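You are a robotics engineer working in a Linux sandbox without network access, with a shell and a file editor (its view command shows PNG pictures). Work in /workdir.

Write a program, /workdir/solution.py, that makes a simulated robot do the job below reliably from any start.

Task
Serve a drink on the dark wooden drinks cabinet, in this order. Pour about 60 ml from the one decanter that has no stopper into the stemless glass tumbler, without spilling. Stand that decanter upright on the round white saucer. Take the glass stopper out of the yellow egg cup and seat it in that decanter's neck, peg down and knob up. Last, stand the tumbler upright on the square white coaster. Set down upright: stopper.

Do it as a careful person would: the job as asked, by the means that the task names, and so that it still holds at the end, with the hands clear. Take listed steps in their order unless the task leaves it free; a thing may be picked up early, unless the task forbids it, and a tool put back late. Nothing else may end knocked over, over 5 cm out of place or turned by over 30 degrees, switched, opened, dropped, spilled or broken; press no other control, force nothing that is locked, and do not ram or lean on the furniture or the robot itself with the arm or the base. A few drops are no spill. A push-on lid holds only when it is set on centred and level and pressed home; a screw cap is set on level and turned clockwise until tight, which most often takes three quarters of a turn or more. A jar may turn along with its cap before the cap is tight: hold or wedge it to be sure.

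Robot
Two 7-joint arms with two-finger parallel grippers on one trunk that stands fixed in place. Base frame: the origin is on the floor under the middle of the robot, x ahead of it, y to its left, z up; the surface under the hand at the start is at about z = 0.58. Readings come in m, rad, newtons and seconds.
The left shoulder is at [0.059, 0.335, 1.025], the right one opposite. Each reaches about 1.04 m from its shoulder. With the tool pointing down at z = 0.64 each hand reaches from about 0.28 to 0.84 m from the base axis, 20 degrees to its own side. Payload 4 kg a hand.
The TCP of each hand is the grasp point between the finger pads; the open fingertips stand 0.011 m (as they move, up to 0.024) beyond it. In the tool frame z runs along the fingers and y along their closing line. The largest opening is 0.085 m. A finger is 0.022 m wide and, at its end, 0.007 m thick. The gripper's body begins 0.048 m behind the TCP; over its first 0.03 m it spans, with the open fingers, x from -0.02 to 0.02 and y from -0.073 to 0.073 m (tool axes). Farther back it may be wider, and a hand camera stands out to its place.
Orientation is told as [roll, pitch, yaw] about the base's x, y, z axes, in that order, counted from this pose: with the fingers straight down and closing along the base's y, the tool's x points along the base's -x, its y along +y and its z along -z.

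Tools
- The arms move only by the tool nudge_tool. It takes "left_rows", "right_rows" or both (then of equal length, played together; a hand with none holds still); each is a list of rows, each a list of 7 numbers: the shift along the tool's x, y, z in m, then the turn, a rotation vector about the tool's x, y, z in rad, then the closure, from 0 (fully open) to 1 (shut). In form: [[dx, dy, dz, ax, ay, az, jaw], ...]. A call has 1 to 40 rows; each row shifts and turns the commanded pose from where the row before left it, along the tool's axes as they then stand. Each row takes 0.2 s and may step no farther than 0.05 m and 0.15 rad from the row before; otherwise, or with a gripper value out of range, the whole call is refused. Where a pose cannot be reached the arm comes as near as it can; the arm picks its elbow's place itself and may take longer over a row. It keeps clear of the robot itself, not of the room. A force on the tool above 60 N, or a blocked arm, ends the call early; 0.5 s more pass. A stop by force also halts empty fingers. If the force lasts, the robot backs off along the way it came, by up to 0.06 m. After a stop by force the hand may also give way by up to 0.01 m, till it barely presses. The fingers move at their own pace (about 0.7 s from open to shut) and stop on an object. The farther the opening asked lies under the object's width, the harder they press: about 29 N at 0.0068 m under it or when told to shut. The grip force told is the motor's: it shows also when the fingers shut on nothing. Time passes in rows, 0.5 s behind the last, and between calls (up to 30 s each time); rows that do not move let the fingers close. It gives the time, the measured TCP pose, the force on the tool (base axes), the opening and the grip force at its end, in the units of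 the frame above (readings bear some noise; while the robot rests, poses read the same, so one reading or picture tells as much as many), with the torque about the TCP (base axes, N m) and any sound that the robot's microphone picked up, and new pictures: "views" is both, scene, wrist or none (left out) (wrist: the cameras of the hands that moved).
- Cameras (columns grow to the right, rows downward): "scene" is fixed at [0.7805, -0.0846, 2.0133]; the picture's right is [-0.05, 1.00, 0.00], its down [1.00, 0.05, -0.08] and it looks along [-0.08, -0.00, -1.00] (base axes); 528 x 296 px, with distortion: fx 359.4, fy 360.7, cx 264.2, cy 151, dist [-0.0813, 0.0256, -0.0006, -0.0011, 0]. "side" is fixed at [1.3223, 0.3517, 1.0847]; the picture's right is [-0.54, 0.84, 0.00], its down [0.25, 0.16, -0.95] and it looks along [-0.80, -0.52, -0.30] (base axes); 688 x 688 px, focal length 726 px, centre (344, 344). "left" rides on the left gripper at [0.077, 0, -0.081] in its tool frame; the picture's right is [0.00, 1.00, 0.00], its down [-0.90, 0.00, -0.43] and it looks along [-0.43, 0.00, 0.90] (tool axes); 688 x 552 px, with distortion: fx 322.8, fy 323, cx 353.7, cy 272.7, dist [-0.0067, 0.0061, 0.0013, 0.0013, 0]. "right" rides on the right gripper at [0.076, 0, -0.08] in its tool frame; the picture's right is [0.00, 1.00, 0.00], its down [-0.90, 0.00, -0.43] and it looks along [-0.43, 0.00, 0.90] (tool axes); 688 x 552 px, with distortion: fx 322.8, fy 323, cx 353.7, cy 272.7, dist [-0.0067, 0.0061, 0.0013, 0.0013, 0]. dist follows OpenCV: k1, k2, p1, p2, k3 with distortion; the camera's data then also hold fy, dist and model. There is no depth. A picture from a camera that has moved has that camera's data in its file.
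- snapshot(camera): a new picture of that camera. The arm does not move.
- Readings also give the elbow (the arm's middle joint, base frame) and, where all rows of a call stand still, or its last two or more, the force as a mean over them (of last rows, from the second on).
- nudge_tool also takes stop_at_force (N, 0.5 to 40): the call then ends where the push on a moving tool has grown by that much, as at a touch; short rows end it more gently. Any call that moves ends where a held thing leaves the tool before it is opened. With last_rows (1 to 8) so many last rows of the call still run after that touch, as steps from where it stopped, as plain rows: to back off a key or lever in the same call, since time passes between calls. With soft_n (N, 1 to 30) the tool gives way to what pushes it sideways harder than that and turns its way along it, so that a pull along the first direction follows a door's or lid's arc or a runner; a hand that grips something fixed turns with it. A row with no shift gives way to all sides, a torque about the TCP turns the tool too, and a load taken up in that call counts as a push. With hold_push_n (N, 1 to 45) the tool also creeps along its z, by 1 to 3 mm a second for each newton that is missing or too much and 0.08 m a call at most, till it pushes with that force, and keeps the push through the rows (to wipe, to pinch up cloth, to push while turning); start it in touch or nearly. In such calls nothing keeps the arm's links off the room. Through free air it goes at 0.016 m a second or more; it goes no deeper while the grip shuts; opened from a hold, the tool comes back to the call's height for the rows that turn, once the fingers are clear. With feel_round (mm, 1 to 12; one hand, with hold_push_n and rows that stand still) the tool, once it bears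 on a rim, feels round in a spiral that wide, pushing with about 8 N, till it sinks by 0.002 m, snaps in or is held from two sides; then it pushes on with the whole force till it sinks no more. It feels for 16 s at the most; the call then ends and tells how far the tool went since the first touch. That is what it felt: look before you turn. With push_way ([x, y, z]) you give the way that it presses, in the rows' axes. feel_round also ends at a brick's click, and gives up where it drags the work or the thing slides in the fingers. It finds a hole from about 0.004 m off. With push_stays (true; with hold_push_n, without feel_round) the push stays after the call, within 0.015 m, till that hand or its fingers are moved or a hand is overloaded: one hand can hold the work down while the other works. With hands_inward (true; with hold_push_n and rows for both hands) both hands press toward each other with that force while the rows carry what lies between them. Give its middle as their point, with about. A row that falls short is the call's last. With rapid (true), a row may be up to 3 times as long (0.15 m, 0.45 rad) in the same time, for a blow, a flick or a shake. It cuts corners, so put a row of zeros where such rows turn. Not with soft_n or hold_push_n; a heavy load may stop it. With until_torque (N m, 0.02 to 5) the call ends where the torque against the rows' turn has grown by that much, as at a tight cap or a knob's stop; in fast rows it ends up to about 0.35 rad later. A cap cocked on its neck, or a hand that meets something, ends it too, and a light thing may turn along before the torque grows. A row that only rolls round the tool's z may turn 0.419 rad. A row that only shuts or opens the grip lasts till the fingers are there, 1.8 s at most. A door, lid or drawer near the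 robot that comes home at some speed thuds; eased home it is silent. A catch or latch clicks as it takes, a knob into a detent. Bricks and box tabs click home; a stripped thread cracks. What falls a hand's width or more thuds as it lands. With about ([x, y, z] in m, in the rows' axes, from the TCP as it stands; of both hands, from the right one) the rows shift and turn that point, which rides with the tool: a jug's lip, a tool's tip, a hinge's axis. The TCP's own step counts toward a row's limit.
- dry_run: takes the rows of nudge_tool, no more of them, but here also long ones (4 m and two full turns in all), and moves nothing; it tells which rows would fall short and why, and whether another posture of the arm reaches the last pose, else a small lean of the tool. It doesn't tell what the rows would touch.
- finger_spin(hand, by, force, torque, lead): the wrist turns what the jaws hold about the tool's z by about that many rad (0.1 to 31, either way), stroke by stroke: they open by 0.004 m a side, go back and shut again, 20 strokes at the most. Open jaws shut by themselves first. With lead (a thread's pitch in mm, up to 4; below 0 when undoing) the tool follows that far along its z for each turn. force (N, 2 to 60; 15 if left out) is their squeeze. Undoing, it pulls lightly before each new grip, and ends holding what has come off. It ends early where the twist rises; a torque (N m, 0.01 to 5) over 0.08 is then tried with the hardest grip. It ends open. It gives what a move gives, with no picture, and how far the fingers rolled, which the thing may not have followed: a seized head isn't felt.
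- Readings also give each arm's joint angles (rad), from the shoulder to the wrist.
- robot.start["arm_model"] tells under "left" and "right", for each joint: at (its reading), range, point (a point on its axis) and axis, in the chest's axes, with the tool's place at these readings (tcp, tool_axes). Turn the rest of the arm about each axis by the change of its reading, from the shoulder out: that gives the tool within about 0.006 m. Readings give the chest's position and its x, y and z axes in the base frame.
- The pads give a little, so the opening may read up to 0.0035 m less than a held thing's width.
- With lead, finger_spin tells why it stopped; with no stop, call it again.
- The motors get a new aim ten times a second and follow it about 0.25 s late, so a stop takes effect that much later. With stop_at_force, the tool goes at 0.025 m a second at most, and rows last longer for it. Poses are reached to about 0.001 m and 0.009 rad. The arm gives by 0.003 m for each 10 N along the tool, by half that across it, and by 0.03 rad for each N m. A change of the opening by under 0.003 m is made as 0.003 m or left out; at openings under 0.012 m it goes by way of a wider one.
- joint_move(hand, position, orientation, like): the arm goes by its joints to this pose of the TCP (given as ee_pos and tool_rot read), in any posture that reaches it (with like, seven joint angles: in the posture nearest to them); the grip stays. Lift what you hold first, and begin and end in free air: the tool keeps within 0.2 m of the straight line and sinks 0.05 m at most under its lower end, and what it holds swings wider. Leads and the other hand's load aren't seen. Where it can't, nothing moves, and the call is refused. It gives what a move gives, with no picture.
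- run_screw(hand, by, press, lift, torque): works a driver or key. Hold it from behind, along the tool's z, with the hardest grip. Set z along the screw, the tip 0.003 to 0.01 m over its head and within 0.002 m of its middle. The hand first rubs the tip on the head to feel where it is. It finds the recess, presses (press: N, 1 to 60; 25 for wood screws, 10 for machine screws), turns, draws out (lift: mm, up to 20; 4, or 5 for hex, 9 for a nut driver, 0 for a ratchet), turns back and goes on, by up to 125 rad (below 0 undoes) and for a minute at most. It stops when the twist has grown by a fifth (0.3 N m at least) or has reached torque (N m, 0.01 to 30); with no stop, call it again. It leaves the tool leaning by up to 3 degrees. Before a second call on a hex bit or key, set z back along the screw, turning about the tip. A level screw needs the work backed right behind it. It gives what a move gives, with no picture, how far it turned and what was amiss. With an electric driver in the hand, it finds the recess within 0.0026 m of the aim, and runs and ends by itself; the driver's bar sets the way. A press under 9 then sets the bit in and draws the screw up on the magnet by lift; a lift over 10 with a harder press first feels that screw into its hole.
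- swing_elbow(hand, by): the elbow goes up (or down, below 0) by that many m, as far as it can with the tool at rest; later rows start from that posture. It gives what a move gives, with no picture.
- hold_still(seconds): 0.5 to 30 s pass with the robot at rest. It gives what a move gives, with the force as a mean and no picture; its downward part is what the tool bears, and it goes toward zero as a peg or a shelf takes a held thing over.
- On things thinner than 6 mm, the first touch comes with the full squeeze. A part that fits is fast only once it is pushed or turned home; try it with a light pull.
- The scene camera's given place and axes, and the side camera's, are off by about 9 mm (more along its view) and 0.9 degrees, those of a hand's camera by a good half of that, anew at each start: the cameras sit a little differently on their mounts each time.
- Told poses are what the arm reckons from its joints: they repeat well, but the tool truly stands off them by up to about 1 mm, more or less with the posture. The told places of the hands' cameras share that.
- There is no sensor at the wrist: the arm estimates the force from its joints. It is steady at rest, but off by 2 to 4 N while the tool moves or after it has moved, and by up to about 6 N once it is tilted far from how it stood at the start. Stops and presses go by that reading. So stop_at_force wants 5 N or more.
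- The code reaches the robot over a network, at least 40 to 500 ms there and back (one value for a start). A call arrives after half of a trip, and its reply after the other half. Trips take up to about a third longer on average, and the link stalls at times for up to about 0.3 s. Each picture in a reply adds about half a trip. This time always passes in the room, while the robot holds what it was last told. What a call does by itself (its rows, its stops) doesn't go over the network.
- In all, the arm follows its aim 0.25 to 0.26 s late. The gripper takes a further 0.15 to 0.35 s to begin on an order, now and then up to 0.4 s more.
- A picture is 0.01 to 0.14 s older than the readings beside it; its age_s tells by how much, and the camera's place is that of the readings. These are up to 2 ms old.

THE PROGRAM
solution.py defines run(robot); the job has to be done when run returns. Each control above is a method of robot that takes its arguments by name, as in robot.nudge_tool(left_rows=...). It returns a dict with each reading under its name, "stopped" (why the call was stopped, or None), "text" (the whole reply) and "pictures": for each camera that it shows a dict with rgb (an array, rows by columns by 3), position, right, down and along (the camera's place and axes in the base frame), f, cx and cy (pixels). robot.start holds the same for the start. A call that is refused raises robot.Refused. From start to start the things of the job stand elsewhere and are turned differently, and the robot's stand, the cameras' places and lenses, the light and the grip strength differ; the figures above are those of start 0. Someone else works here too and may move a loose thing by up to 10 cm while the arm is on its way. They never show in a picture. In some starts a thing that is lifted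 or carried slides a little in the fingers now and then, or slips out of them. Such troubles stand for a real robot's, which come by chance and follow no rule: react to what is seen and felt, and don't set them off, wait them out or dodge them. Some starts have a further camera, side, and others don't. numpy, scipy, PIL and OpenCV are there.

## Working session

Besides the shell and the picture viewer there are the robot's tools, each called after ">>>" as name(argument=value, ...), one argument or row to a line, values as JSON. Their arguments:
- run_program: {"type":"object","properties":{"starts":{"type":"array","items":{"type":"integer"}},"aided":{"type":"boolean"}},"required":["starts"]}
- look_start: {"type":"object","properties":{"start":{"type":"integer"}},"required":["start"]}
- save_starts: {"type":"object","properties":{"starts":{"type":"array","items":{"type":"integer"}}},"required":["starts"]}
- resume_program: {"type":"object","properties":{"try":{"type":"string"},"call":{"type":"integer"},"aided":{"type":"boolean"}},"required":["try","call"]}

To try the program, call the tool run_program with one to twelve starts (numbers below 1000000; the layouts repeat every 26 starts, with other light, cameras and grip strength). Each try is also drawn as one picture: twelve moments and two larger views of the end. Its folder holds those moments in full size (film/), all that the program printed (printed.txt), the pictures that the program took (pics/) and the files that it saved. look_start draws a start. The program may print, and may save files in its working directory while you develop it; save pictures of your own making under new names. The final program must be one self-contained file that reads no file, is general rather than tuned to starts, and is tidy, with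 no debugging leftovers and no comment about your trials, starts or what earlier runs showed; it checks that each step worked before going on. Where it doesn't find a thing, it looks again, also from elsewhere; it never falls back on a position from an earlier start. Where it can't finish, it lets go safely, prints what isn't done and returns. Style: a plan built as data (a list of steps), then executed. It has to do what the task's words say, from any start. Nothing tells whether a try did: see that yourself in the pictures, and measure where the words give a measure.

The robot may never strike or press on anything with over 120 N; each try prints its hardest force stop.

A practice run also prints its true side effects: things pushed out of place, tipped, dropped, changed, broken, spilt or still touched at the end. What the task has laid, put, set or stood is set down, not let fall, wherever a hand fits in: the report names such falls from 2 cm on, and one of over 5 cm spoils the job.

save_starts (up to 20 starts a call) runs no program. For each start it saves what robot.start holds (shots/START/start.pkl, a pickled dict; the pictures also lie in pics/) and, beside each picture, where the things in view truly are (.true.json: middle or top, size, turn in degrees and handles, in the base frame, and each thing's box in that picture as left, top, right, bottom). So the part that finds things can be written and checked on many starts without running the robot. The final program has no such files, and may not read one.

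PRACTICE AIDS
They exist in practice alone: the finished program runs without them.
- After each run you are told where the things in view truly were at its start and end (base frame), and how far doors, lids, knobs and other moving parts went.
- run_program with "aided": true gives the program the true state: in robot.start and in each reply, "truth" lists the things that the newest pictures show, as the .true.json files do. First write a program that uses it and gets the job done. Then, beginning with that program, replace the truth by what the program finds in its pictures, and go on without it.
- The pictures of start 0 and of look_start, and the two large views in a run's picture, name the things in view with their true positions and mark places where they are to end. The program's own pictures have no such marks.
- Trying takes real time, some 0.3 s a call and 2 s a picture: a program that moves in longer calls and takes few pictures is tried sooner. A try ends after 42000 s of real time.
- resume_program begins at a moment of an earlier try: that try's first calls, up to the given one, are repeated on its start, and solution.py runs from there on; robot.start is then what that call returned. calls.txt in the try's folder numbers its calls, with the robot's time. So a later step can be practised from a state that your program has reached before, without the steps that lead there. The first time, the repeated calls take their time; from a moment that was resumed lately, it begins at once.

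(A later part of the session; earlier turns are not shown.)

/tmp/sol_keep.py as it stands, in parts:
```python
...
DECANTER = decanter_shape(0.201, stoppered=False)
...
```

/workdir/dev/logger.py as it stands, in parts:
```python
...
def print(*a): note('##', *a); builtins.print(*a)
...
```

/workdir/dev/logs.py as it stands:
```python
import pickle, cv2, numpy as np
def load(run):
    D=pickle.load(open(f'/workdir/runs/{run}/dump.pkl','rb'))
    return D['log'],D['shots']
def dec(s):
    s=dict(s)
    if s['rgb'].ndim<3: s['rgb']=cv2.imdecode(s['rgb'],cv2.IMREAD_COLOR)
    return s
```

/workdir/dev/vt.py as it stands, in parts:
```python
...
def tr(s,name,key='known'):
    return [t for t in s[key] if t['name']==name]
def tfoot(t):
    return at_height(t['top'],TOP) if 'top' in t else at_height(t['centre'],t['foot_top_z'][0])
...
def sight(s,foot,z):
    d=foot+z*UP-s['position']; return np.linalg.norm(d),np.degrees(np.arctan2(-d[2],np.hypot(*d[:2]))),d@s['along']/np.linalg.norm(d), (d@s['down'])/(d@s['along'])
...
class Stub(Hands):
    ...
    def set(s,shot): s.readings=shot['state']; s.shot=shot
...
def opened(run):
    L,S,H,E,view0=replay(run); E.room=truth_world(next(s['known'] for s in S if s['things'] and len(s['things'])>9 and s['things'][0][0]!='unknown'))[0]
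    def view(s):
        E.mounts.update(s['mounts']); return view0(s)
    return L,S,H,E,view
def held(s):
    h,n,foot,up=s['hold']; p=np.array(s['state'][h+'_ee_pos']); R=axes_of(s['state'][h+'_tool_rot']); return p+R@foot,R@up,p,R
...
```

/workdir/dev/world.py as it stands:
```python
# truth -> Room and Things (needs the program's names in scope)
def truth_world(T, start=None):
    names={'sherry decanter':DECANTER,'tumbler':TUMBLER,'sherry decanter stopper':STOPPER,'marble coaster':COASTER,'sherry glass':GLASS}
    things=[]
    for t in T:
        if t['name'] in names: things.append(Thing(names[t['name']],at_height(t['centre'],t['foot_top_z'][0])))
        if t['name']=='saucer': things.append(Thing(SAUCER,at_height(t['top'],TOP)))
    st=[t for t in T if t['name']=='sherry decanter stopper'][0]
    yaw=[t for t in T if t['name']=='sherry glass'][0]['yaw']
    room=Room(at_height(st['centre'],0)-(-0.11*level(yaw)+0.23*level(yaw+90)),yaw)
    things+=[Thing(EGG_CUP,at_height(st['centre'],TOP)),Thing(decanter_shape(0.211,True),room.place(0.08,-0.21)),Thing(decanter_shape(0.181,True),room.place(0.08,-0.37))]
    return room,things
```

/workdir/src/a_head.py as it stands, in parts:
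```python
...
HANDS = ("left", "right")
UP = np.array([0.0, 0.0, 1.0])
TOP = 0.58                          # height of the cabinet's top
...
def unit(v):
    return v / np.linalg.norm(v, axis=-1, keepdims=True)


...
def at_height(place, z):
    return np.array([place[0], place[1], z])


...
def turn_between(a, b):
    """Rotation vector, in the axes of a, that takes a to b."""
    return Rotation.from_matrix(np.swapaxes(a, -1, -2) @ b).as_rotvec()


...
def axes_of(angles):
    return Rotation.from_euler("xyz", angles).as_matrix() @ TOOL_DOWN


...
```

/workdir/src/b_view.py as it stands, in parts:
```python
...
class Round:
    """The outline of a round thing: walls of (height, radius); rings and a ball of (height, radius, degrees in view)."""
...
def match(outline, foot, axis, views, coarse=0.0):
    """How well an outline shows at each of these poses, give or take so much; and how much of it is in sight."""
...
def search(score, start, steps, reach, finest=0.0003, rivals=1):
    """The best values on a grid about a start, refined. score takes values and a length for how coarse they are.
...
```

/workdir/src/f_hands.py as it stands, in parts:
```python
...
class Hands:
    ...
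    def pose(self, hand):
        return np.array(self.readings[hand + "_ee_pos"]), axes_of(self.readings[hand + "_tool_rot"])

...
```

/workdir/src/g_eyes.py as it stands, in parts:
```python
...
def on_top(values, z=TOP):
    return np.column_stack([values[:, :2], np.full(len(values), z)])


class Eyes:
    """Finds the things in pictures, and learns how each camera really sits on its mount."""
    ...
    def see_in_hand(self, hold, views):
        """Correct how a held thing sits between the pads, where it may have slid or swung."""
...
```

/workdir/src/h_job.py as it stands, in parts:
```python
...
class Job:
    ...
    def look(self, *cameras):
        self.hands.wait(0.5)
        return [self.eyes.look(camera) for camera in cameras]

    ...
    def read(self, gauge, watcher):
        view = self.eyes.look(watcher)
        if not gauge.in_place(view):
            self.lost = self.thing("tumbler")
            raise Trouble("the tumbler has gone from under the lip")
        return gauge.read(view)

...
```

```bash
cd /workdir && cat > /tmp/bs4.py <<'EOF'
exec(open('/workdir/dev/vt.py').read())
G=pickle.load(open('/tmp/bs.pkl','rb'))
RIM=Round(rings=[(0.0135,0.0664,200)],colour='white',step=0.004)
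BASE=Round(rings=[(0.011,0.052,150)],colour='dark',step=0.002)
def fit(outline,views,about,up=UP,reach=0.009,finest=0.0002,minc=0.0):
    sc=lambda vals,coarse: match(outline,on_top(vals,about[2]),up,views,max(coarse,minc))[0]
    f,b=search(sc,about[:2],(0.003,0.003),round(reach/0.003),finest); return f,at_height(b,about[2])
for g in G:
    L,S,H,E,view=opened(g['run']); c0=g['shots'][0]['call']
    ss=[s for s in S if s['hold'] and s['hold'][1]=='decanter' and 'put' in s['tag'] and s['camera']!=s['hold'][0] and s['camera'] in HANDS and c0-16<s['call']<c0]
    d=-(g['neck']-g['saucer'])*[1,1,0]/2.07
    for s in ss:
        h=s['hold'][0]; v=view(s); foot,up,p,R=held(s)
        i=max(i for i in range(c0) if 'lower' in L[i][1]); r=L[i][3]; p2,R2=np.array(r[h+'_ee_pos']),axes_of(r[h+'_tool_rot'])
        fs,sa=fit(RIM,[v],dict(s['things'])['saucer']); 
        # height from the touch
        f_tool=s['hold'][2].copy(); dz=(p2+R2@f_tool)[2]-(TOP+0.008); foot=foot-dz*UP
        fb,b=fit(BASE,[v],foot,minc=0.002,reach=0.018)
        land=p2+R2@((b-p)@R); e=(land-sa)*[1,1,0]-d; a=unit((v.eye-sa)*[1,1,0]); l=np.cross(UP,a)
        print(g['run'],s['call'],'dip %.0f far %.2f dz %.1f fit %.2f %.2f'%(sight(s,sa,0.04)[1],sight(s,sa,0.04)[0],dz*1000,fs,fb),'d along %.1f lat %.1f'%(1000*d@a,1000*d@l),' err along %.1f lat %.1f'%(1000*e@a,1000*e@l))
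EOF
python3 /tmp/bs4.py
```

```text
018_start62 153 dip 34 far 0.41 dz 4.6 fit 0.84 0.16 d along -2.5 lat 0.6  err along 2.1 lat 1.6
018_start62 157 dip 34 far 0.41 dz 2.0 fit 0.83 0.16 d along -2.5 lat 0.6  err along 2.1 lat 4.0
018_start63 133 dip 56 far 0.42 dz 4.2 fit 0.73 0.25 d along 0.0 lat -2.4  err along -1.6 lat 2.1
018_start63 137 dip 56 far 0.42 dz 1.7 fit 0.74 0.26 d along 0.0 lat -2.4  err along -1.7 lat 1.8
018_start64 135 dip 55 far 0.52 dz 3.9 fit 0.51 0.20 d along 3.9 lat -3.8  err along -5.0 lat 4.2
018_start64 139 dip 55 far 0.52 dz 2.2 fit 0.59 0.23 d along 3.9 lat -3.7  err along -4.4 lat 3.0
018_start64 184 dip 46 far 0.34 dz 1.8 fit 0.85 0.11 d along -2.4 lat -0.6  err along -2.5 lat -2.0
018_start64 188 dip 46 far 0.34 dz 0.4 fit 0.83 0.13 d along -2.4 lat -0.6  err along -1.2 lat 3.2
018_start65 153 dip 45 far 0.41 dz 4.8 fit 0.70 0.18 d along 2.8 lat 5.6  err along -4.0 lat -0.4
018_start65 157 dip 45 far 0.41 dz 4.2 fit 0.71 0.19 d along 2.8 lat 5.6  err along -6.1 lat -2.3
018_start65 194 dip 35 far 0.33 dz 1.0 fit 0.73 0.16 d along 0.9 lat 2.8  err along -2.2 lat -4.5
018_start65 198 dip 35 far 0.33 dz 3.9 fit 0.73 0.15 d along 0.9 lat 2.8  err along -0.7 lat -4.1
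018_start66 164 dip 46 far 0.33 dz 4.7 fit 0.84 0.13 d along -3.1 lat 1.0  err along -3.1 lat -2.0
018_start66 168 dip 46 far 0.33 dz 3.1 fit 0.87 0.16 d along -3.1 lat 1.0  err along -1.2 lat 0.8
018_start68 127 dip 33 far 0.50 dz 6.0 fit 0.78 0.14 d along 7.4 lat 1.8  err along -2.8 lat 4.0
018_start68 131 dip 33 far 0.50 dz 1.2 fit 0.79 0.15 d along 7.4 lat 1.8  err along -3.5 lat -2.4
018_start68 172 dip 33 far 0.41 dz 2.8 fit 0.75 0.17 d along 1.8 lat 2.5  err along -5.2 lat -3.3
018_start68 176 dip 33 far 0.41 dz 2.5 fit 0.73 0.14 d along 1.8 lat 2.5  err along -0.5 lat -3.9
018_start69 138 dip 34 far 0.40 dz 5.6 fit 0.76 0.14 d along 3.4 lat -0.9  err along -0.2 lat -1.3
018_start69 142 dip 34 far 0.40 dz 2.7 fit 0.73 0.15 d along 3.4 lat -0.9  err along -2.8 lat -2.3
014_start26 274 dip 34 far 0.41 dz 5.0 fit 0.82 0.17 d along -0.9 lat 1.7  err along -1.0 lat -3.0
014_start26 278 dip 34 far 0.41 dz 8.0 fit 0.81 0.18 d along -0.9 lat 1.7  err along -1.6 lat -3.0
014_start29 163 dip 45 far 0.41 dz 2.7 fit 0.74 0.17 d along -2.5 lat -0.6  err along -2.0 lat 1.0
014_start29 167 dip 45 far 0.41 dz 3.0 fit 0.72 0.18 d along -2.5 lat -0.6  err along -2.4 lat 1.1
014_start30 144 dip 34 far 0.41 dz 4.5 fit 0.90 0.16 d along -2.6 lat -3.1  err along 2.6 lat 5.9
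014_start30 148 dip 34 far 0.41 dz 3.9 fit 0.90 0.16 d along -2.6 lat -3.1  err along 2.2 lat 5.4
014_start33 216 dip 34 far 0.41 dz 2.6 fit 0.69 0.12 d along 0.5 lat 1.9  err along -0.2 lat -3.8
014_start33 220 dip 34 far 0.41 dz 5.5 fit 0.70 0.13 d along 0.5 lat 1.9  err along -0.1 lat -4.9
014_start35 146 dip 46 far 0.33 dz 0.8 fit 0.77 0.14 d along 0.1 lat 1.1  err along -5.1 lat 2.2
014_start35 150 dip 46 far 0.33 dz 0.6 fit 0.78 0.13 d along 0.1 lat 1.1  err along -4.6 lat 0.1
014_start48 178 dip 45 far 0.41 dz 5.1 fit 0.72 0.20 d along -0.9 lat -2.1  err along -2.5 lat 3.1
014_start48 182 dip 45 far 0.41 dz 3.4 fit 0.72 0.20 d along -0.9 lat -2.1  err along -1.9 lat 2.4
```

```bash
cd /workdir && cat > /tmp/bs5.py <<'EOF'
exec(open('/workdir/dev/vt.py').read())
G=pickle.load(open('/tmp/bs.pkl','rb'))
for g in G:
    if g['run'][-2:] not in sys.argv[1:]: continue
    L,S,H,E,view=opened(g['run']); c0=g['shots'][0]['call']
    s=[s for s in S if s['hold'] and s['hold'][1]=='decanter' and s['camera']!=s['hold'][0] and s['call']<c0][-1]; h=s['hold'][0]
    sa=tfoot(tr(s,'saucer')[0]); R0=axes_of(s['state'][h+'_tool_rot']); fw=unit(R0[:,2]*[1,1,0]); B=np.array([fw,np.cross(UP,fw),UP]); 
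    a=unit((view(s).eye-sa)*[1,1,0])
    print(g['run'],'frame: ahead, left; eye dir',np.round(B@a,2),'final neck',np.round(B@(g['neck']-g['saucer'])*1000,1),'saucer est',np.round(B@(g['saucer']-sa)*1000,1))
    st={}
    for i,(n,tag,kw,r) in enumerate(L[:c0+2]):
        st.update(r)
        if i<s['call']-5: continue
        T={t['name']:t for t in r.get('truth') or []}
        d=T.get('sherry decanter'); sc=T.get('saucer')
        print('  ',i,n[:5],tag[:14].ljust(14),'tcp',np.round(B@(st[h+'_ee_pos']-sa)*1000,1),'rot',np.round(np.degrees(B@R0@turn_between(R0,axes_of(st[h+'_tool_rot']))),1),'F',np.round(B@st[h+'_ft_force'],0),'T',np.round(B@st[h+'_wrist_torque'],2),d and ('dec',np.round(B@(d['centre']-sa)*1000,1),d['tilt']),sc and ('sa',np.round(B@(sc['top']-sa)*1000,1)))
EOF
python3 /tmp/bs5.py 30 33 26 | sed 's/array//g' | cut -c1-220
```

```text
014_start26 frame: ahead, left; eye dir [-0.42  0.91  0.  ] final neck [2.3 3.2 8. ] saucer est [ 0.2 -2.5  0. ]
   273 hold_ wait/put/move/ tcp [ -0.9  -0.6 215.9] rot [-0.1 -1.3  0.1] F [ -5.   0. -12.] T [-0.22 -0.25 -0.02] ('dec', ([ -3.9,  -1.4, 140. ]), 0) ('sa', ([0., 0., 5.]))
   274 snaps put/move/stand tcp [ -0.9  -0.6 215.9] rot [-0.1 -1.3  0.1] F [ -5.   0. -12.] T [-0.22 -0.25 -0.02] ('dec', ([ -3.9,  -1.4, 140. ]), 0) ('sa', ([0., 0., 5.]))
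   275 snaps put/move/stand tcp [ -0.9  -0.6 215.9] rot [-0.1 -1.3  0.1] F [ -5.   0. -12.] T [-0.22 -0.25 -0.02] ('dec', ([ -3.9,  -1.4, 140. ]), 0) ('sa', ([0., 0., 5.]))
   276 nudge glide/hover/pu tcp [  7.6  -3.1 213.2] rot [ 0. -0. -0.] F [ -4.   1. -12.] T [-0.17 -0.33 -0.14] ('dec', ([  2.2,  -3.3, 137. ]), 1) ('sa', ([0., 0., 5.]))
   277 hold_ wait/put/move/ tcp [  8.2  -3.  212.8] rot [0. 0. 0.] F [ -5.   1. -12.] T [-0.23 -0.24 -0.25] ('dec', ([  3.1,  -2.8, 137. ]), 1) ('sa', ([0., 0., 5.]))
   278 snaps put/move/stand tcp [  8.2  -3.  212.8] rot [0. 0. 0.] F [ -5.   1. -12.] T [-0.23 -0.24 -0.25] ('dec', ([  3.1,  -2.8, 137. ]), 1) ('sa', ([0., 0., 5.]))
   279 snaps put/move/stand tcp [  8.2  -3.  212.8] rot [0. 0. 0.] F [ -5.   1. -12.] T [-0.23 -0.24 -0.25] ('dec', ([  3.1,  -2.8, 137. ]), 1) ('sa', ([0., 0., 5.]))
   280 nudge glide/hover/la tcp [  7.1  -2.9 208.9] rot [-0.1 -0.1 -0.1] F [ -3.   0. -10.] T [-0.22  0.15 -0.11] ('dec', ([  2.2,  -3.3, 133. ]), 1) ('sa', ([0., 0., 5.]))
   281 nudge touch/lower/la tcp [  6.9  -2.  185.9] rot [-0.3  0.3  0.1] F [-4.  1. -7.] T [-0.22 -0.15 -0.22] ('dec', ([  1.7,  -2.5, 110. ]), 1) ('sa', ([0., 0., 5.]))
   282 nudge touch/lower/la tcp [  6.8  -2.  185.9] rot [-0.3  0.3  0.1] F [-4.  2. -5.] T [-0.12 -0.16 -0.3 ] ('dec', ([  1.7,  -2.5, 110. ]), 1) ('sa', ([-0.8, -0.6,  5. ]))
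   283 nudge grip/let_go/pu tcp [  6.9  -2.1 184.4] rot [ 0.1  0.3 -0. ] F [-4.  1. -1.] T [-0.19 -0.24 -0.21] ('dec', ([  1.4,  -0.3, 108. ]), 1) ('sa', ([ 0.6, -0.8,  5. ]))
   284 nudge glide/let_go/p tcp [-92.4  -1.6 187.6] rot [ 0.   0.3 -0.1] F [-4.  0. -1.] T [-0.1  -0.15 -0.2 ] ('dec', ([  1.4,  -0.3, 108. ]), 1) ('sa', ([ 0.6, -0.8,  5. ]))
   285 hold_ wait/put/move/ tcp [-92.4  -1.8 187.5] rot [ 0.1  0.3 -0.1] F [-4.  0. -1.] T [-0.1  -0.09 -0.2 ] ('dec', ([  1.4,  -0.3, 108. ]), 1) ('sa', ([ 0.6, -0.8,  5. ]))
   286 snaps put/move/stand tcp [-92.4  -1.8 187.5] rot [ 0.1  0.3 -0.1] F [-4.  0. -1.] T [-0.1  -0.09 -0.2 ] ('dec', ([  1.4,  -0.3, 108. ]), 1) ('sa', ([ 0.6, -0.8,  5. ]))
   287 snaps put/move/stand tcp [-92.4  -1.8 187.5] rot [ 0.1  0.3 -0.1] F [-4.  0. -1.] T [-0.1  -0.09 -0.2 ] ('dec', ([  1.4,  -0.3, 108. ]), 1) ('sa', ([ 0.6, -0.8,  5. ]))
014_start30 frame: ahead, left; eye dir [ 0.01 -1.    0.  ] final neck [ 6.4 -5.4  8. ] saucer est [0.9 0.4 0. ]
   143 snaps put/move/stand tcp [  0.8   0.7 216.7] rot [-0.2  1.  -0. ] F [  1.   1. -11.] T [ 0.17  0.03 -0.36] ('dec', ([ -0.7,   0.7, 140. ]), 2) ('sa', ([0., 0., 5.]))
   144 snaps put/move/stand tcp [  0.8   0.7 216.7] rot [-0.2  1.  -0. ] F [  1.   1. -11.] T [ 0.17  0.03 -0.36] ('dec', ([ -0.7,   0.7, 140. ]), 2) ('sa', ([0., 0., 5.]))
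   145 nudge glide/hover/pu tcp [  0.3  -0.8 216.5] rot [-0.  -0.1 -0.1] F [  2.   0. -11.] T [ 0.25  0.04 -0.21] ('dec', ([  0.7,  -0.7, 140. ]), 1) ('sa', ([0., 0., 5.]))
   146 hold_ wait/put/move/ tcp [ 1.000e-01 -6.000e-01  2.166e+02] rot [0. 0. 0.] F [  3.   0. -11.] T [ 0.25  0.04 -0.17] ('dec', ([  0.,   0., 140.]), 1) ('sa', ([0., 0., 5.]))
   147 snaps put/move/stand tcp [ 1.000e-01 -6.000e-01  2.166e+02] rot [0. 0. 0.] F [  3.   0. -11.] T [ 0.25  0.04 -0.17] ('dec', ([  0.,   0., 140.]), 1) ('sa', ([0., 0., 5.]))
   148 snaps put/move/stand tcp [ 1.000e-01 -6.000e-01  2.166e+02] rot [0. 0. 0.] F [  3.   0. -11.] T [ 0.25  0.04 -0.17] ('dec', ([  0.,   0., 140.]), 1) ('sa', ([0., 0., 5.]))
   149 nudge glide/hover/la tcp [  0.7   0.9 211.5] rot [ 0. -0. -0.] F [  3.  -0. -12.] T [ 0.19 -0.03  0.  ] ('dec', ([  1.4,   1.5, 135. ]), 1) ('sa', ([0., 0., 5.]))
   150 nudge touch/lower/la tcp [  0.4   0.2 185.7] rot [ 0.1 -0.1 -0.1] F [ 1. -0. -9.] T [ 0.11 -0.32 -0.07] ('dec', ([  0.7,   0.7, 109. ]), 1) ('sa', ([0., 0., 5.]))
   151 nudge grip/let_go/pu tcp [ -0.2   0.5 185.5] rot [-0.4 -0.1 -0. ] F [ 2.  0. -2.] T [ 0.18 -0.26 -0.01] ('dec', ([  2.2,  -2.1, 108. ]), 3) ('sa', ([0., 0., 5.]))
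   152 nudge glide/let_go/p tcp [-99.3   0.6 196.7] rot [-0.3 -0.1  0.2] F [ 3.  0. -0.] T [ 0.21 -0.06  0.  ] ('dec', ([  2.2,  -2.1, 108. ]), 3) ('sa', ([0., 0., 5.]))
   153 hold_ wait/put/move/ tcp [-99.3   0.7 196.6] rot [-0.3 -0.1  0.1] F [ 3.  0. -0.] T [ 0.2  -0.07  0.  ] ('dec', ([  2.2,  -2.1, 108. ]), 3) ('sa', ([0., 0., 5.]))
   154 snaps put/move/stand tcp [-99.3   0.7 196.6] rot [-0.3 -0.1  0.1] F [ 3.  0. -0.] T [ 0.2  -0.07  0.  ] ('dec', ([  2.2,  -2.1, 108. ]), 3) ('sa', ([0., 0., 5.]))
   155 snaps put/move/stand tcp [-99.3   0.7 196.6] rot [-0.3 -0.1  0.1] F [ 3.  0. -0.] T [ 0.2  -0.07  0.  ] ('dec', ([  2.2,  -2.1, 108. ]), 3) ('sa', ([0., 0., 5.]))
014_start33 frame: ahead, left; eye dir [-0.27  0.96  0.  ] final neck [4.1 0.1 8. ] saucer est [-0.4 -1.4  0. ]
   215 hold_ wait/put/move/ tcp [ 2.000e-01 -1.400e+00  2.164e+02] rot [-0.  -1.1  0.1] F [ -2.  -2. -13.] T [-0.   -0.28  0.23] ('dec', ([ -0.4,  -1.3, 142. ]), 0) ('sa', ([0., 0., 5.]))
   216 snaps put/move/stand tcp [ 2.000e-01 -1.400e+00  2.164e+02] rot [-0.  -1.1  0.1] F [ -2.  -2. -13.] T [-0.   -0.28  0.23] ('dec', ([ -0.4,  -1.3, 142. ]), 0) ('sa', ([0., 0., 5.]))
   217 snaps put/move/stand tcp [ 2.000e-01 -1.400e+00  2.164e+02] rot [-0.  -1.1  0.1] F [ -2.  -2. -13.] T [-0.   -0.28  0.23] ('dec', ([ -0.4,  -1.3, 142. ]), 0) ('sa', ([0., 0., 5.]))
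   218 nudge glide/hover/pu tcp [  4.   -1.3 214. ] rot [0. 0. 0.] F [ -2.  -2. -12.] T [-0.07 -0.11  0.28] ('dec', ([  2.7,  -0.9, 139. ]), 1) ('sa', ([0., 0., 5.]))
   219 hold_ wait/put/move/ tcp [  3.9  -1.2 214.1] rot [0. 0. 0.] F [ -2.  -2. -12.] T [-0.07 -0.1   0.29] ('dec', ([  2.7,  -0.9, 139. ]), 1) ('sa', ([0., 0., 5.]))
   220 snaps put/move/stand tcp [  3.9  -1.2 214.1] rot [0. 0. 0.] F [ -2.  -2. -12.] T [-0.07 -0.1   0.29] ('dec', ([  2.7,  -0.9, 139. ]), 1) ('sa', ([0., 0., 5.]))
   221 snaps put/move/stand tcp [  3.9  -1.2 214.1] rot [0. 0. 0.] F [ -2.  -2. -12.] T [-0.07 -0.1   0.29] ('dec', ([  2.7,  -0.9, 139. ]), 1) ('sa', ([0., 0., 5.]))
   222 nudge glide/hover/la tcp [  4.6  -1.5 207.7] rot [-0.   0.   0.1] F [ -3.  -3. -13.] T [ 0.06 -0.31  0.52] ('dec', ([  3.2,  -1.7, 133. ]), 1) ('sa', ([0., 0., 5.]))
   223 nudge touch/lower/la tcp [  3.7  -0.7 184.8] rot [ 0.  -0.  -0.1] F [-4. -1. -9.] T [ 0.01 -0.03  0.27] ('dec', ([  2.7,  -0.9, 110. ]), 1) ('sa', ([0., 0., 5.]))
   224 nudge touch/lower/la tcp [  3.   -0.6 183.8] rot [0.2 0.1 0. ] F [-2. -1. -9.] T [ 0.28 -0.23  0.23] ('dec', ([  1.3,  -0.4, 109. ]), 1) ('sa', ([0., 0., 5.]))
   225 nudge grip/let_go/pu tcp [  4.5  -2.1 183.3] rot [ 0.1 -0.3  0.5] F [-2. -3. -0.] T [-0.01 -0.    0.49] ('dec', ([  1.3,  -0.4, 109. ]), 1) ('sa', ([ 1.3, -0.4,  5. ]))
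   226 nudge glide/let_go/p tcp [-94.8  -2.1 197.4] rot [ 0.1 -0.3  0.5] F [-2. -3.  0.] T [0.27 0.13 0.43] ('dec', ([  1.3,  -0.4, 109. ]), 1) ('sa', ([ 1.3, -0.4,  5. ]))
   227 hold_ wait/put/move/ tcp [-94.8  -2.1 197.4] rot [ 0.1 -0.3  0.5] F [-2. -3.  0.] T [0.27 0.13 0.42] ('dec', ([  1.3,  -0.4, 109. ]), 1) ('sa', ([ 1.3, -0.4,  5. ]))
   228 snaps put/move/stand tcp [-94.8  -2.1 197.4] rot [ 0.1 -0.3  0.5] F [-2. -3.  0.] T [0.27 0.13 0.42] ('dec', ([  1.3,  -0.4, 109. ]), 1) ('sa', ([ 1.3, -0.4,  5. ]))
   229 snaps put/move/stand tcp [-94.8  -2.1 197.4] rot [ 0.1 -0.3  0.5] F [-2. -3.  0.] T [0.27 0.13 0.42] ('dec', ([  1.3,  -0.4, 109. ]), 1) ('sa', ([ 1.3, -0.4,  5. ]))
```

```bash
cd /workdir && cat > /tmp/bs6.py <<'EOF'
exec(open('/workdir/dev/vt.py').read())
np.set_printoptions(suppress=True)
for run in sys.argv[1:]:
    L,S=logs.load(run)
    ss=[s for s in S if s['hold'] and s['hold'][1]=='stopper' and 'put' in s['tag']]; s=ss[-1]; h=s['hold'][0]
    sa=tfoot(tr(s,'saucer')[0]); print(run,'est neck',np.round((dict(s['things'])['decanter']-sa)*1000,1), 'dip %.0f'%np.degrees(np.arcsin(-axes_of(s['state'][h+'_tool_rot'])[2,2])))
    st={}; last=None
    for i,(n,tag,kw,r) in enumerate(L):
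        st.update(r)
        if i<s['call']: continue
        T={t['name']:t for t in r.get('truth') or []}
        d=T.get('sherry decanter'); sc=T.get('saucer'); p=T.get('sherry decanter stopper')
        now=(d and (d['centre'],d['tilt']),sc and sc['top'])
        if i<s['call']+5 or (d and sc and now!=last):
            print('  ',i,tag[:12].ljust(12),'F',np.round(st[h+'_ft_force'],0),d and ('dec',np.round((d['centre']-sa)*1000).tolist(),d['tilt']),sc and ('sa',np.round((sc['top']-sa)*1000)[:2].tolist()),p and ('st',np.round((p['centre']-sa)*1000).tolist(),p['tilt']))
        if d and sc: last=now
EOF
python3 /tmp/bs6.py 018_start65 018_start63 018_start64 018_start62 018_start66 018_start68 018_start69| sed 's/\.0//g' | cut -c1-200
```

```text
018_start65 est neck [ 5.2 -4.   8. ] dip 54
   241 put/move/sta F [ 0. -0. -2.] ('dec', [1, 0, 109], 2) ('sa', [0, 0]) ('st', [4, -4, 250], 4)
   242 glide/hover/ F [ 1.  1. -1.] ('dec', [1, 0, 109], 2) ('sa', [0, 0]) ('st', [6, -4, 249], 6)
   243 touch/lower/ F [1. 1. 0.] ('dec', [3, -1, 109], 4) ('sa', [0, 0]) ('st', [6, -4, 228], 6)
   244 touch/lower/ F [-0.  0.  0.] ('dec', [3, -1, 109], 4) ('sa', [0, 0]) ('st', [6, -4, 228], 6)
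   245 glide/hover/ F [ 0.  0. -2.] ('dec', [3, -1, 109], 4) ('sa', [0, 0]) ('st', [6, -3, 234], 6)
   248 touch/lower/ F [ 1.  2. -2.] ('dec', [4, -1, 108], 4) ('sa', [0, 0]) ('st', [7, -4, 227], 6)
018_start63 est neck [ 3.7 -4.9  8. ] dip 53
   183 put/move/sta F [-0. -1.  0.] ('dec', [1, -1, 108], 1) ('sa', [0, 0]) ('st', [4, -5, 255], 3)
   184 glide/hover/ F [-1. -2. -1.] ('dec', [1, -1, 108], 1) ('sa', [0, 0]) ('st', [3, -5, 250], 1)
   185 touch/lower/ F [-0. -1.  1.] ('dec', [1, -1, 108], 1) ('sa', [0, 0]) ('st', [4, -5, 230], 1)
   186 touch/lower/ F [-0. -2.  1.] ('dec', [1, -1, 108], 1) ('sa', [0, 0]) ('st', [4, -5, 230], 1)
   187 glide/hover/ F [ 1. -1. -2.] ('dec', [1, -1, 108], 1) ('sa', [0, 0]) ('st', [3, -5, 236], 1)
   189 touch/lower/ F [-0. -2.  0.] ('dec', [2, -2, 108], 2) ('sa', [0, 0]) ('st', [5, -5, 230], 0)
018_start64 est neck [-3.7 -2.6  8. ] dip 60
   230 put/move/sta F [-2. -0. -1.] ('dec', [-2, -1, 108], 2) ('sa', [0, 0]) ('st', [-3, -1, 254], 10)
   231 glide/hover/ F [-2. -0. -1.] ('dec', [-2, -1, 108], 2) ('sa', [0, 0]) ('st', [-3, -2, 248], 3)
   232 touch/lower/ F [-1.  0. -1.] ('dec', [-1, -1, 108], 1) ('sa', [0, 0]) ('st', [-3, -2, 229], 3)
   233 touch/lower/ F [-3.  1.  0.] ('dec', [-1, -1, 108], 1) ('sa', [0, 0]) ('st', [-3, -3, 219], 2)
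   234 grip/let_go/ F [-3.  1.  0.] ('dec', [-1, -1, 108], 1) ('sa', [0, 0]) ('st', [-3, -3, 218], 1)
018_start62 est neck [1.4 3.8 8. ] dip 33
   200 put/move/sta F [ 1.  2. -5.] ('dec', [0, 2, 109], 2) ('sa', [0, 0]) ('st', [1, 3, 252], 3)
   201 glide/hover/ F [ 2.  1. -5.] ('dec', [0, 2, 109], 2) ('sa', [0, 0]) ('st', [0, 3, 248], 3)
   202 touch/lower/ F [ 1.  1. -1.] ('dec', [0, 2, 109], 2) ('sa', [0, 0]) ('st', [2, 4, 220], 3)
   203 grip/let_go/ F [ 2.  2. -2.] ('dec', [0, 2, 109], 2) ('sa', [0, 0]) ('st', [1, 3, 219], 2)
   204 glide/let_go F [ 1.  3. -4.] ('dec', [0, 2, 109], 2) ('sa', [0, 0]) ('st', [1, 3, 219], 2)
018_start66 est neck [-5.1 -2.6  8. ] dip 88
   209 put/move/sta F [ 0.  0. -1.] ('dec', [-2, -1, 109], 2) ('sa', [0, 0]) ('st', [-6, -2, 254], 1)
   210 glide/hover/ F [ 0.  0. -1.] ('dec', [-2, -1, 109], 2) ('sa', [0, 0]) ('st', [-5, -3, 249], 1)
   211 touch/lower/ F [-1.  1. -0.] ('dec', [-2, -1, 109], 2) ('sa', [0, 0]) ('st', [-4, -3, 231], 1)
   212 touch/lower/ F [-0.  1.  0.] ('dec', [-2, -1, 109], 2) ('sa', [0, 0]) ('st', [-4, -3, 231], 1)
   213 glide/hover/ F [ 0.  2. -1.] ('dec', [-2, -1, 109], 2) ('sa', [0, 0]) ('st', [-6, -2, 237], 1)
018_start68 est neck [ 1.4 -3.3  8. ] dip 74
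   221 put/move/sta F [ 0. -0.  0.] ('dec', [0, -1, 109], 1) ('sa', [0, 0]) ('st', [3, -4, 256], 1)
   222 glide/hover/ F [ 2. -0.  1.] ('dec', [0, -1, 109], 1) ('sa', [0, 0]) ('st', [4, -3, 252], 2)
   223 touch/lower/ F [2. 0. 2.] ('dec', [0, -1, 109], 1) ('sa', [0, 0]) ('st', [3, -3, 220], 2)
   224 grip/let_go/ F [2. 0. 2.] ('dec', [0, -1, 109], 1) ('sa', [0, 0]) ('st', [3, -2, 219], 1)
   225 glide/let_go F [ 1.  1. -2.] ('dec', [0, -1, 109], 1) ('sa', [0, 0]) ('st', [3, -2, 219], 1)
018_start69 est neck [-2.6 -4.1  8. ] dip 44
   190 put/move/sta F [ 0.  1. -2.] ('dec', [-1, -1, 109], 2) ('sa', [0, 0]) ('st', [-2, -5, 257], 6)
   191 glide/hover/ F [ 0.  1. -1.] ('dec', [-1, -1, 109], 2) ('sa', [0, 0]) ('st', [-3, -5, 251], 4)
   192 touch/lower/ F [ 1.  2. -1.] ('dec', [-1, -1, 109], 2) ('sa', [0, 0]) ('st', [-3, -4, 230], 4)
   193 touch/lower/ F [0. 2. 2.] ('dec', [-1, -1, 109], 2) ('sa', [0, 0]) ('st', [-3, -5, 230], 4)
   194 glide/hover/ F [-0.  1. -1.] ('dec', [-1, -1, 109], 2) ('sa', [0, 0]) ('st', [-3, -5, 236], 4)
   196 touch/lower/ F [-0.  1. -0.] ('dec', [-1, -2, 109], 2) ('sa', [0, 0]) ('st', [-2, -4, 231], 3)
   197 touch/lower/ F [0. 1. 0.] ('dec', [0, -2, 109], 2) ('sa', [0, 0]) ('st', [-1, -5, 230], 3)
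```

```bash
cd /workdir && cat dev/stir.sh dev/stir.py; cat runs/019_start68/printed.txt | head -40; head -3 runs/018_start65/calls.txt; sed -n 236,246p runs/018_start65/calls.txt | cut -c1-100; grep -v "^[0-9]* read" runs/018_start65/notes.txt | sed -n 26,46p | cut -c1-150
```

```text
cd /workdir; (cat src/a_head.py; sed "s/%s/$1/" dev/stir.py) > solution.py
H, RHO, ORBITS, END = %s
def run(robot):
    st = dict(robot.hold_still(seconds=0.5))
    h = next(h for h in HANDS if 0.028 < st[h + '_gripper_width'] < 0.04); o = HANDS[h == 'left']
    pose = lambda: (np.array(st[h + '_ee_pos']), axes_of(st[h + '_tool_rot']))
    def go(shifts, jaw=1.0, **k):
        R = pose()[1]; st.update(robot.nudge_tool(**{h + '_rows': [[*map(float, np.array(s) @ R), 0, 0, 0, jaw] for s in shifts]}, **k))
    def tell(w):
        T = {t['name']: t for t in robot.snapshot(camera=o)['truth']}; d, s = T['sherry decanter'], T['saucer']
        print(w, np.round(1000 * (np.array(d['centre']) - s['top'])), 'tilt', d['tilt'], 'saucer', s['top'][:2], s['yaw'], 'tcp', np.round(1000 * pose()[0], 1), st[h + '_ft_force'])
    go([-0.0016 * UP] * 28, stop_at_force=6); tell('touch')
    go([H / 3 * UP] * 3); tell('up')
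    t = np.linspace(0, 1, 38); r = (RHO + (END - RHO) * t) * np.minimum(1, t * 10 + 0.25); a = 2 * np.pi * ORBITS * t
    P = np.vstack([np.zeros(3), np.column_stack([r * np.cos(a), r * np.sin(a), 0 * a]), np.zeros(3)])
    go(np.diff(P, axis=0)); robot.hold_still(seconds=1.0); tell('stirred')
    go([-0.001 * UP] * 20, stop_at_force=6); tell('landed')
    go([0 * UP], jaw=0.1); robot.hold_still(seconds=1.0); tell('free')
touch [  1.   3. 106.] tilt 1 saucer [0.665, -0.367] -36.0 tcp [ 667.5 -365.8  767.2] [1.4, -0.1, -7.1]
up [  0.   4. 111.] tilt 1 saucer [0.665, -0.367] -36.0 tcp [ 666.3 -364.7  772. ] [1.6, 0.3, -11.8]
stirred [  1.   4. 111.] tilt 1 saucer [0.665, -0.367] -36.0 tcp [ 667.1 -364.6  772.6] [3.3, -0.5, -9.7]
landed [  0.   3. 105.] tilt 1 saucer [0.665, -0.367] -36.0 tcp [ 666.9 -365.9  766.8] [2.1, 0.6, -5.7]
free [  0.  -3. 104.] tilt 5 saucer [0.665, -0.368] -37.0 tcp [ 666.8 -365.4  766.8] [2.0, 1.5, 1.6]
1 1.2 s hold_still
2 1.4 s snapshot
3 11.3 s joint_move
236 438.1 s snapshot
237 438.4 s snapshot
238 440.6 s nudge_tool
239 441.8 s hold_still
240 441.9 s snapshot
241 442.2 s snapshot
242 444.3 s nudge_tool
243 448.1 s nudge_tool
244 449.7 s nudge_tool
245 451.0 s nudge_tool
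246 452.1 s nudge_tool
221 confirm stopper lr fit 0.49 shift (-0.7 -0.4) err (-0.1 -1.0)
225 confirm stopper lr fit 0.52 shift (0.3 0.8) err (0.2 -0.2)
228 take right stopper dip 50 draw 0 cost 0.7 w 0.0396 f 25.3 stopper 0.00 tilt 0.2 true 0 err (0.1 -0.9 -0.5) w 0.0396
237 see_in_hand stopper 0.29 tilt 5.0 true 8 err (0.6 -0.3 3.3) w 0.0389
237 confirm decanter lr fit 0.38 shift (-1.6 -2.0) err (2.5 -6.0) tilt 2
241 see_in_hand stopper 0.32 tilt 2.2 true 4 err (-0.3 -0.3 -0.8) w 0.0389
241 confirm decanter lr fit 0.35 shift (-1.2 -1.6) err (3.0 -5.6) tilt 2
244 lower 8.3
248 lower 7.8
253 confirm stopper lr fit 0.37 shift (4.3 -1.8) err (0.5 -0.7) tilt 4
262 confirm tumbler lr fit 0.33 shift (-0.9 0.1) err (0.8 -0.7)
266 confirm tumbler lr fit 0.30 shift (-0.8 0.6) err (0.0 -0.1)
269 take left tumbler dip 40 draw 0 cost 0.3 w 0.0788 f 25.6 tumbler 0.00 tilt 0.1 true 0 err (-0.1 -0.7 0.0) w 0.0788
278 see_in_hand tumbler 0.49 tilt 0.6 true 0 err (-0.7 -0.4 0.7) w 0.0788
278 confirm coaster lr fit 0.63 shift (-0.5 0.5) err (0.1 -0.0)
282 see_in_hand tumbler 0.50 tilt 0.6 true 1 err (0.1 -0.2 0.2) w 0.0788
282 confirm coaster lr fit 0.61 shift (-0.3 0.0) err (-0.2 -0.0)
284 lower 0.3
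289 confirm tumbler lr fit 0.45 shift (1.4 0.0) err (0.3 -0.0)
## done, with about 58 ml in the tumbler
calls 296 pictures 103 t 534.4 cpu 86
```

```bash
cd /workdir && cat > /tmp/ih.py <<'EOF'
exec(open('/workdir/dev/vt.py').read())
np.set_printoptions(suppress=True,linewidth=200)
import os
from types import SimpleNamespace as NS
if not os.path.exists('/tmp/ih.pkl'):
    C=[]
    for run in '018_start62 018_start63 018_start64 018_start65 018_start66 018_start68 018_start69 014_start26 014_start29 014_start30 014_start33 014_start35 014_start48'.split():
        L,S=logs.load(run); ss=[s for s in S if s['hold'] and s['hold'][1]=='decanter' and 'put' in s['tag']]
        C+=[(run,L[0][3]['arm_model'],L[0][3]['chest position'],ss[i:i+2]) for i in range(0,len(ss),2)]
    pickle.dump(C,open('/tmp/ih.pkl','wb'))
C=pickle.load(open('/tmp/ih.pkl','rb'))
OUT={'old':DECANTER.outline,
 'new':Round([((0.011,0.052),(0.087,0.052),(0.1,0.048),(0.12,0.038),(0.151,0.016),(0.187,0.016),(0.2,0.0215))],[(0.011,0.052,150),(0.2,0.021,360)]),
 'new2':Round([((0.011,0.0515),(0.087,0.0515),(0.1,0.0475),(0.12,0.0375),(0.151,0.016),(0.187,0.016),(0.2,0.0215))],[(0.006,0.047,150),(0.2,0.021,360)]),
 'new3':Round([((0.011,0.052),(0.087,0.052),(0.1,0.048),(0.12,0.038),(0.151,0.016),(0.187,0.016),(0.2,0.0215))],[(0.008,0.0495,150),(0.2,0.021,360)],step=0.004)}
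res={k:[] for k in OUT}
for run,am,ch,ss in C:
    H=Stub({'arm_model':am,'chest position':ch}); E=Eyes(H); V=[]
    for s in ss:
        E.mounts.update(s['mounts']); H.set(s); V.append(E.look(s['camera']))
    t=tr(s,'sherry decanter')[0]; h,_,foot,up=s['hold']; p,R=H.pose(h); line=''
    for k,o in OUT.items():
        hold=NS(hand=h,foot=foot,up=up,thing=NS(shape=NS(outline=o))); f=E.see_in_hand(hold,V); u=R@hold.up
        e=(p+R@hold.foot+0.1005*u-t['centre'])*1000; fw=unit(R[:,2]*[1,1,0])
        res[k].append((f,e@fw,e@np.cross(UP,fw),e[2],np.degrees(np.arccos(u[2]))-t['tilt'])); line+=' | %.2f %5.1f %5.1f lean %4.1f'%(f,e@fw,e[2],np.degrees(u@fw))
    print(run[-2:],s['call'],t['tilt'],line)
for k,r in res.items(): r=np.array(r); print(k,'mean',np.round(r.mean(0),2),'sd',np.round(r.std(0),2))
EOF
time python3 /tmp/ih.py
```

```text
62 154 1  | 0.27  -1.6   4.1 lean -1.6 | 0.30  -0.8   0.4 lean -0.6 | 0.33  -1.2   0.6 lean -0.3 | 0.30  -0.9   0.6 lean -0.3
62 158 0  | 0.27  -1.0   0.5 lean -0.4 | 0.30  -1.5   0.3 lean  0.1 | 0.33  -1.4   0.0 lean  0.2 | 0.29  -1.4  -0.1 lean  0.2
63 134 1  | 0.36   0.7   1.9 lean  0.5 | 0.36   0.4   2.2 lean  0.7 | 0.34   0.7   1.2 lean  0.8 | 0.35   0.0   1.8 lean  0.8
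63 138 1  | 0.38  -0.6   1.1 lean -0.3 | 0.37  -0.2   1.7 lean -0.0 | 0.36  -0.3   0.6 lean -0.3 | 0.37  -0.7   1.9 lean  0.2
64 135 4  | 0.36  -1.5   2.2 lean  2.8 | 0.33  -1.6   2.1 lean  2.8 | 0.31  -0.6  -5.0 lean  4.3 | 0.33  -1.9   1.9 lean  3.6
64 139 2  | 0.37  -1.2   1.4 lean  0.2 | 0.38  -2.0   1.4 lean  0.4 | 0.34  -0.9   1.4 lean  1.1 | 0.35  -2.1   1.9 lean  0.5
64 184 1  | 0.26   0.7  -0.2 lean -1.9 | 0.29   0.3  -0.2 lean -1.7 | 0.29   0.5  -0.0 lean -1.9 | 0.28   1.2   0.5 lean -1.4
64 188 1  | 0.24   1.0   0.4 lean  1.1 | 0.27   0.4   0.4 lean  0.3 | 0.29  -1.4   0.4 lean  1.3 | 0.27   0.3   0.0 lean -0.1
65 154 1  | 0.25   0.7   3.1 lean -3.4 | 0.26   0.9   2.3 lean -3.0 | 0.25   0.8   1.8 lean -3.3 | 0.26   1.1   2.3 lean -3.0
65 158 2  | 0.30   0.5   3.3 lean -0.4 | 0.32   0.8   2.9 lean  0.3 | 0.33   1.1   3.0 lean -0.3 | 0.30  -1.5   3.2 lean  1.1
65 195 4  | 0.25  -0.4   3.4 lean  1.9 | 0.29  -0.8   1.5 lean  4.4 | 0.31  -1.0   1.5 lean  4.5 | 0.28  -0.9   1.2 lean  4.3
65 199 2  | 0.28   0.3   1.5 lean  0.3 | 0.30  -0.8   0.7 lean  2.7 | 0.32  -1.5   1.3 lean  1.9 | 0.29  -0.6   0.2 lean  2.3
66 164 4  | 0.26  -0.2   1.8 lean -5.8 | 0.28   1.5   2.0 lean -4.2 | 0.29   0.4   1.2 lean -4.6 | 0.30   0.7   1.5 lean -4.9
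66 168 1  | 0.33  -0.0   1.9 lean  1.5 | 0.30   1.1   1.8 lean  0.9 | 0.33   1.0   1.2 lean  1.2 | 0.31   1.0   1.3 lean  1.5
68 128 1  | 0.26   0.6  -0.9 lean -1.3 | 0.29  -1.1  -2.4 lean  1.1 | 0.32  -1.5  -2.6 lean  1.3 | 0.31  -1.7  -2.6 lean  1.6
68 132 0  | 0.27  -0.2  -1.1 lean -0.3 | 0.27  -1.3  -3.2 lean  2.6 | 0.30  -2.1  -3.0 lean  2.6 | 0.29  -1.5  -3.1 lean  2.7
68 173 3  | 0.24  -0.4   0.4 lean  3.7 | 0.34  -2.8  -1.7 lean  3.2 | 0.34  -1.9  -2.1 lean  2.5 | 0.30  -2.9  -1.4 lean  3.4
68 177 0  | 0.23  -1.2   1.9 lean  0.0 | 0.28  -2.0  -2.9 lean -1.5 | 0.29  -1.1  -1.9 lean  0.4 | 0.27  -3.5  -1.6 lean  0.5
69 139 4  | 0.25  -1.9   0.7 lean -4.4 | 0.30   1.0  -4.1 lean -4.4 | 0.27  -2.0  -2.3 lean -3.6 | 0.28  -1.4  -1.3 lean -3.0
69 143 0  | 0.28  -2.9   2.7 lean -0.2 | 0.31  -1.1  -2.2 lean  1.2 | 0.31  -1.2  -2.3 lean  1.7 | 0.30  -1.3  -1.8 lean  1.2
26 275 0  | 0.24  -2.7   6.4 lean -1.5 | 0.28  -0.7   0.2 lean  0.3 | 0.30  -1.9   1.3 lean -0.0 | 0.28  -1.7   1.5 lean -0.2
26 279 1  | 0.25  -2.2   5.4 lean -0.1 | 0.28  -0.8   0.3 lean  1.7 | 0.31  -2.1   1.5 lean  1.5 | 0.28  -1.2   1.2 lean  1.3
29 128 2  | 0.36   1.2  -0.8 lean  1.4 | 0.33   1.2  -0.9 lean  1.5 | 0.34   1.2  -1.4 lean  1.8 | 0.32   1.8  -1.9 lean  2.0
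29 132 1  | 0.37   1.7  -0.4 lean -0.3 | 0.34   0.9  -1.3 lean  0.5 | 0.35   1.7  -1.3 lean  0.1 | 0.32   1.4  -0.8 lean  0.2
29 164 0  | 0.26   0.1   1.6 lean -0.1 | 0.29  -0.4   1.3 lean -0.7 | 0.29  -0.5   0.9 lean -0.2 | 0.30  -0.0   0.8 lean -0.1
29 168 0  | 0.25  -0.0   1.6 lean -0.5 | 0.29  -0.6   1.4 lean -0.7 | 0.29  -0.5   0.8 lean -1.1 | 0.30  -0.5   1.3 lean -0.1
30 144 2  | 0.25   0.8   3.4 lean  1.0 | 0.28  -0.2   0.3 lean  2.9 | 0.29  -0.4   0.7 lean  2.9 | 0.26  -0.4   0.3 lean  3.0
30 148 1  | 0.25   0.8   3.9 lean -0.1 | 0.29   0.2   0.1 lean  1.9 | 0.31   1.5  -0.0 lean  1.2 | 0.28   1.7   0.0 lean  1.1
33 178 1  | 0.34   0.1   1.5 lean -0.1 | 0.35   0.8   0.6 lean  1.5 | 0.34   0.2   0.6 lean  0.7 | 0.34   0.5   0.6 lean  1.2
33 182 1  | 0.35  -0.2   1.3 lean -0.2 | 0.35   0.8   0.1 lean  0.9 | 0.35   0.7   0.4 lean  1.3 | 0.35   0.7   0.1 lean  0.9
33 217 0  | 0.21  -2.7   4.5 lean -1.0 | 0.28  -2.1  -0.5 lean  0.0 | 0.29  -1.3  -0.3 lean  0.3 | 0.27  -1.7  -0.2 lean  0.6
33 221 1  | 0.23  -3.4   5.6 lean  0.2 | 0.27  -2.5  -0.2 lean  1.2 | 0.30  -2.5   0.1 lean  1.0 | 0.25  -2.4   0.5 lean  1.8
35 147 2  | 0.24  -1.3   0.5 lean -2.6 | 0.24  -2.2   5.3 lean -2.8 | 0.25  -1.6   0.5 lean -2.3 | 0.24   0.6   1.2 lean -2.5
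35 151 1  | 0.24  -0.7  -0.1 lean -0.2 | 0.26  -1.1   3.5 lean -0.9 | 0.27  -0.7  -0.1 lean -0.3 | 0.24   0.2   1.2 lean -0.2
48 178 2  | 0.29   0.3   2.1 lean  1.4 | 0.31   1.3   0.4 lean  1.6 | 0.32   0.6  -0.6 lean  2.1 | 0.31  -0.5   0.4 lean  1.2
48 182 0  | 0.30  -0.1   2.8 lean -0.3 | 0.32  -0.7   0.5 lean -1.2 | 0.32  -0.9  -0.1 lean -0.4 | 0.32   0.3   0.9 lean  0.2
old mean [ 0.28 -0.48 -0.05  1.93 -0.09] sd [0.05 1.24 0.61 1.82 0.98]
new mean [ 0.3  -0.44 -0.05  0.39  0.26] sd [0.03 1.19 0.61 1.9  0.87]
new2 mean [ 0.31 -0.56 -0.05 -0.06  0.23] sd [0.03 1.15 0.61 1.61 0.81]
new3 mean [ 0.3  -0.54 -0.05  0.37  0.18] sd [0.03 1.3  0.61 1.41 0.81]
real	0m18.036s
user	0m17.918s
sys	0m0.790s
```

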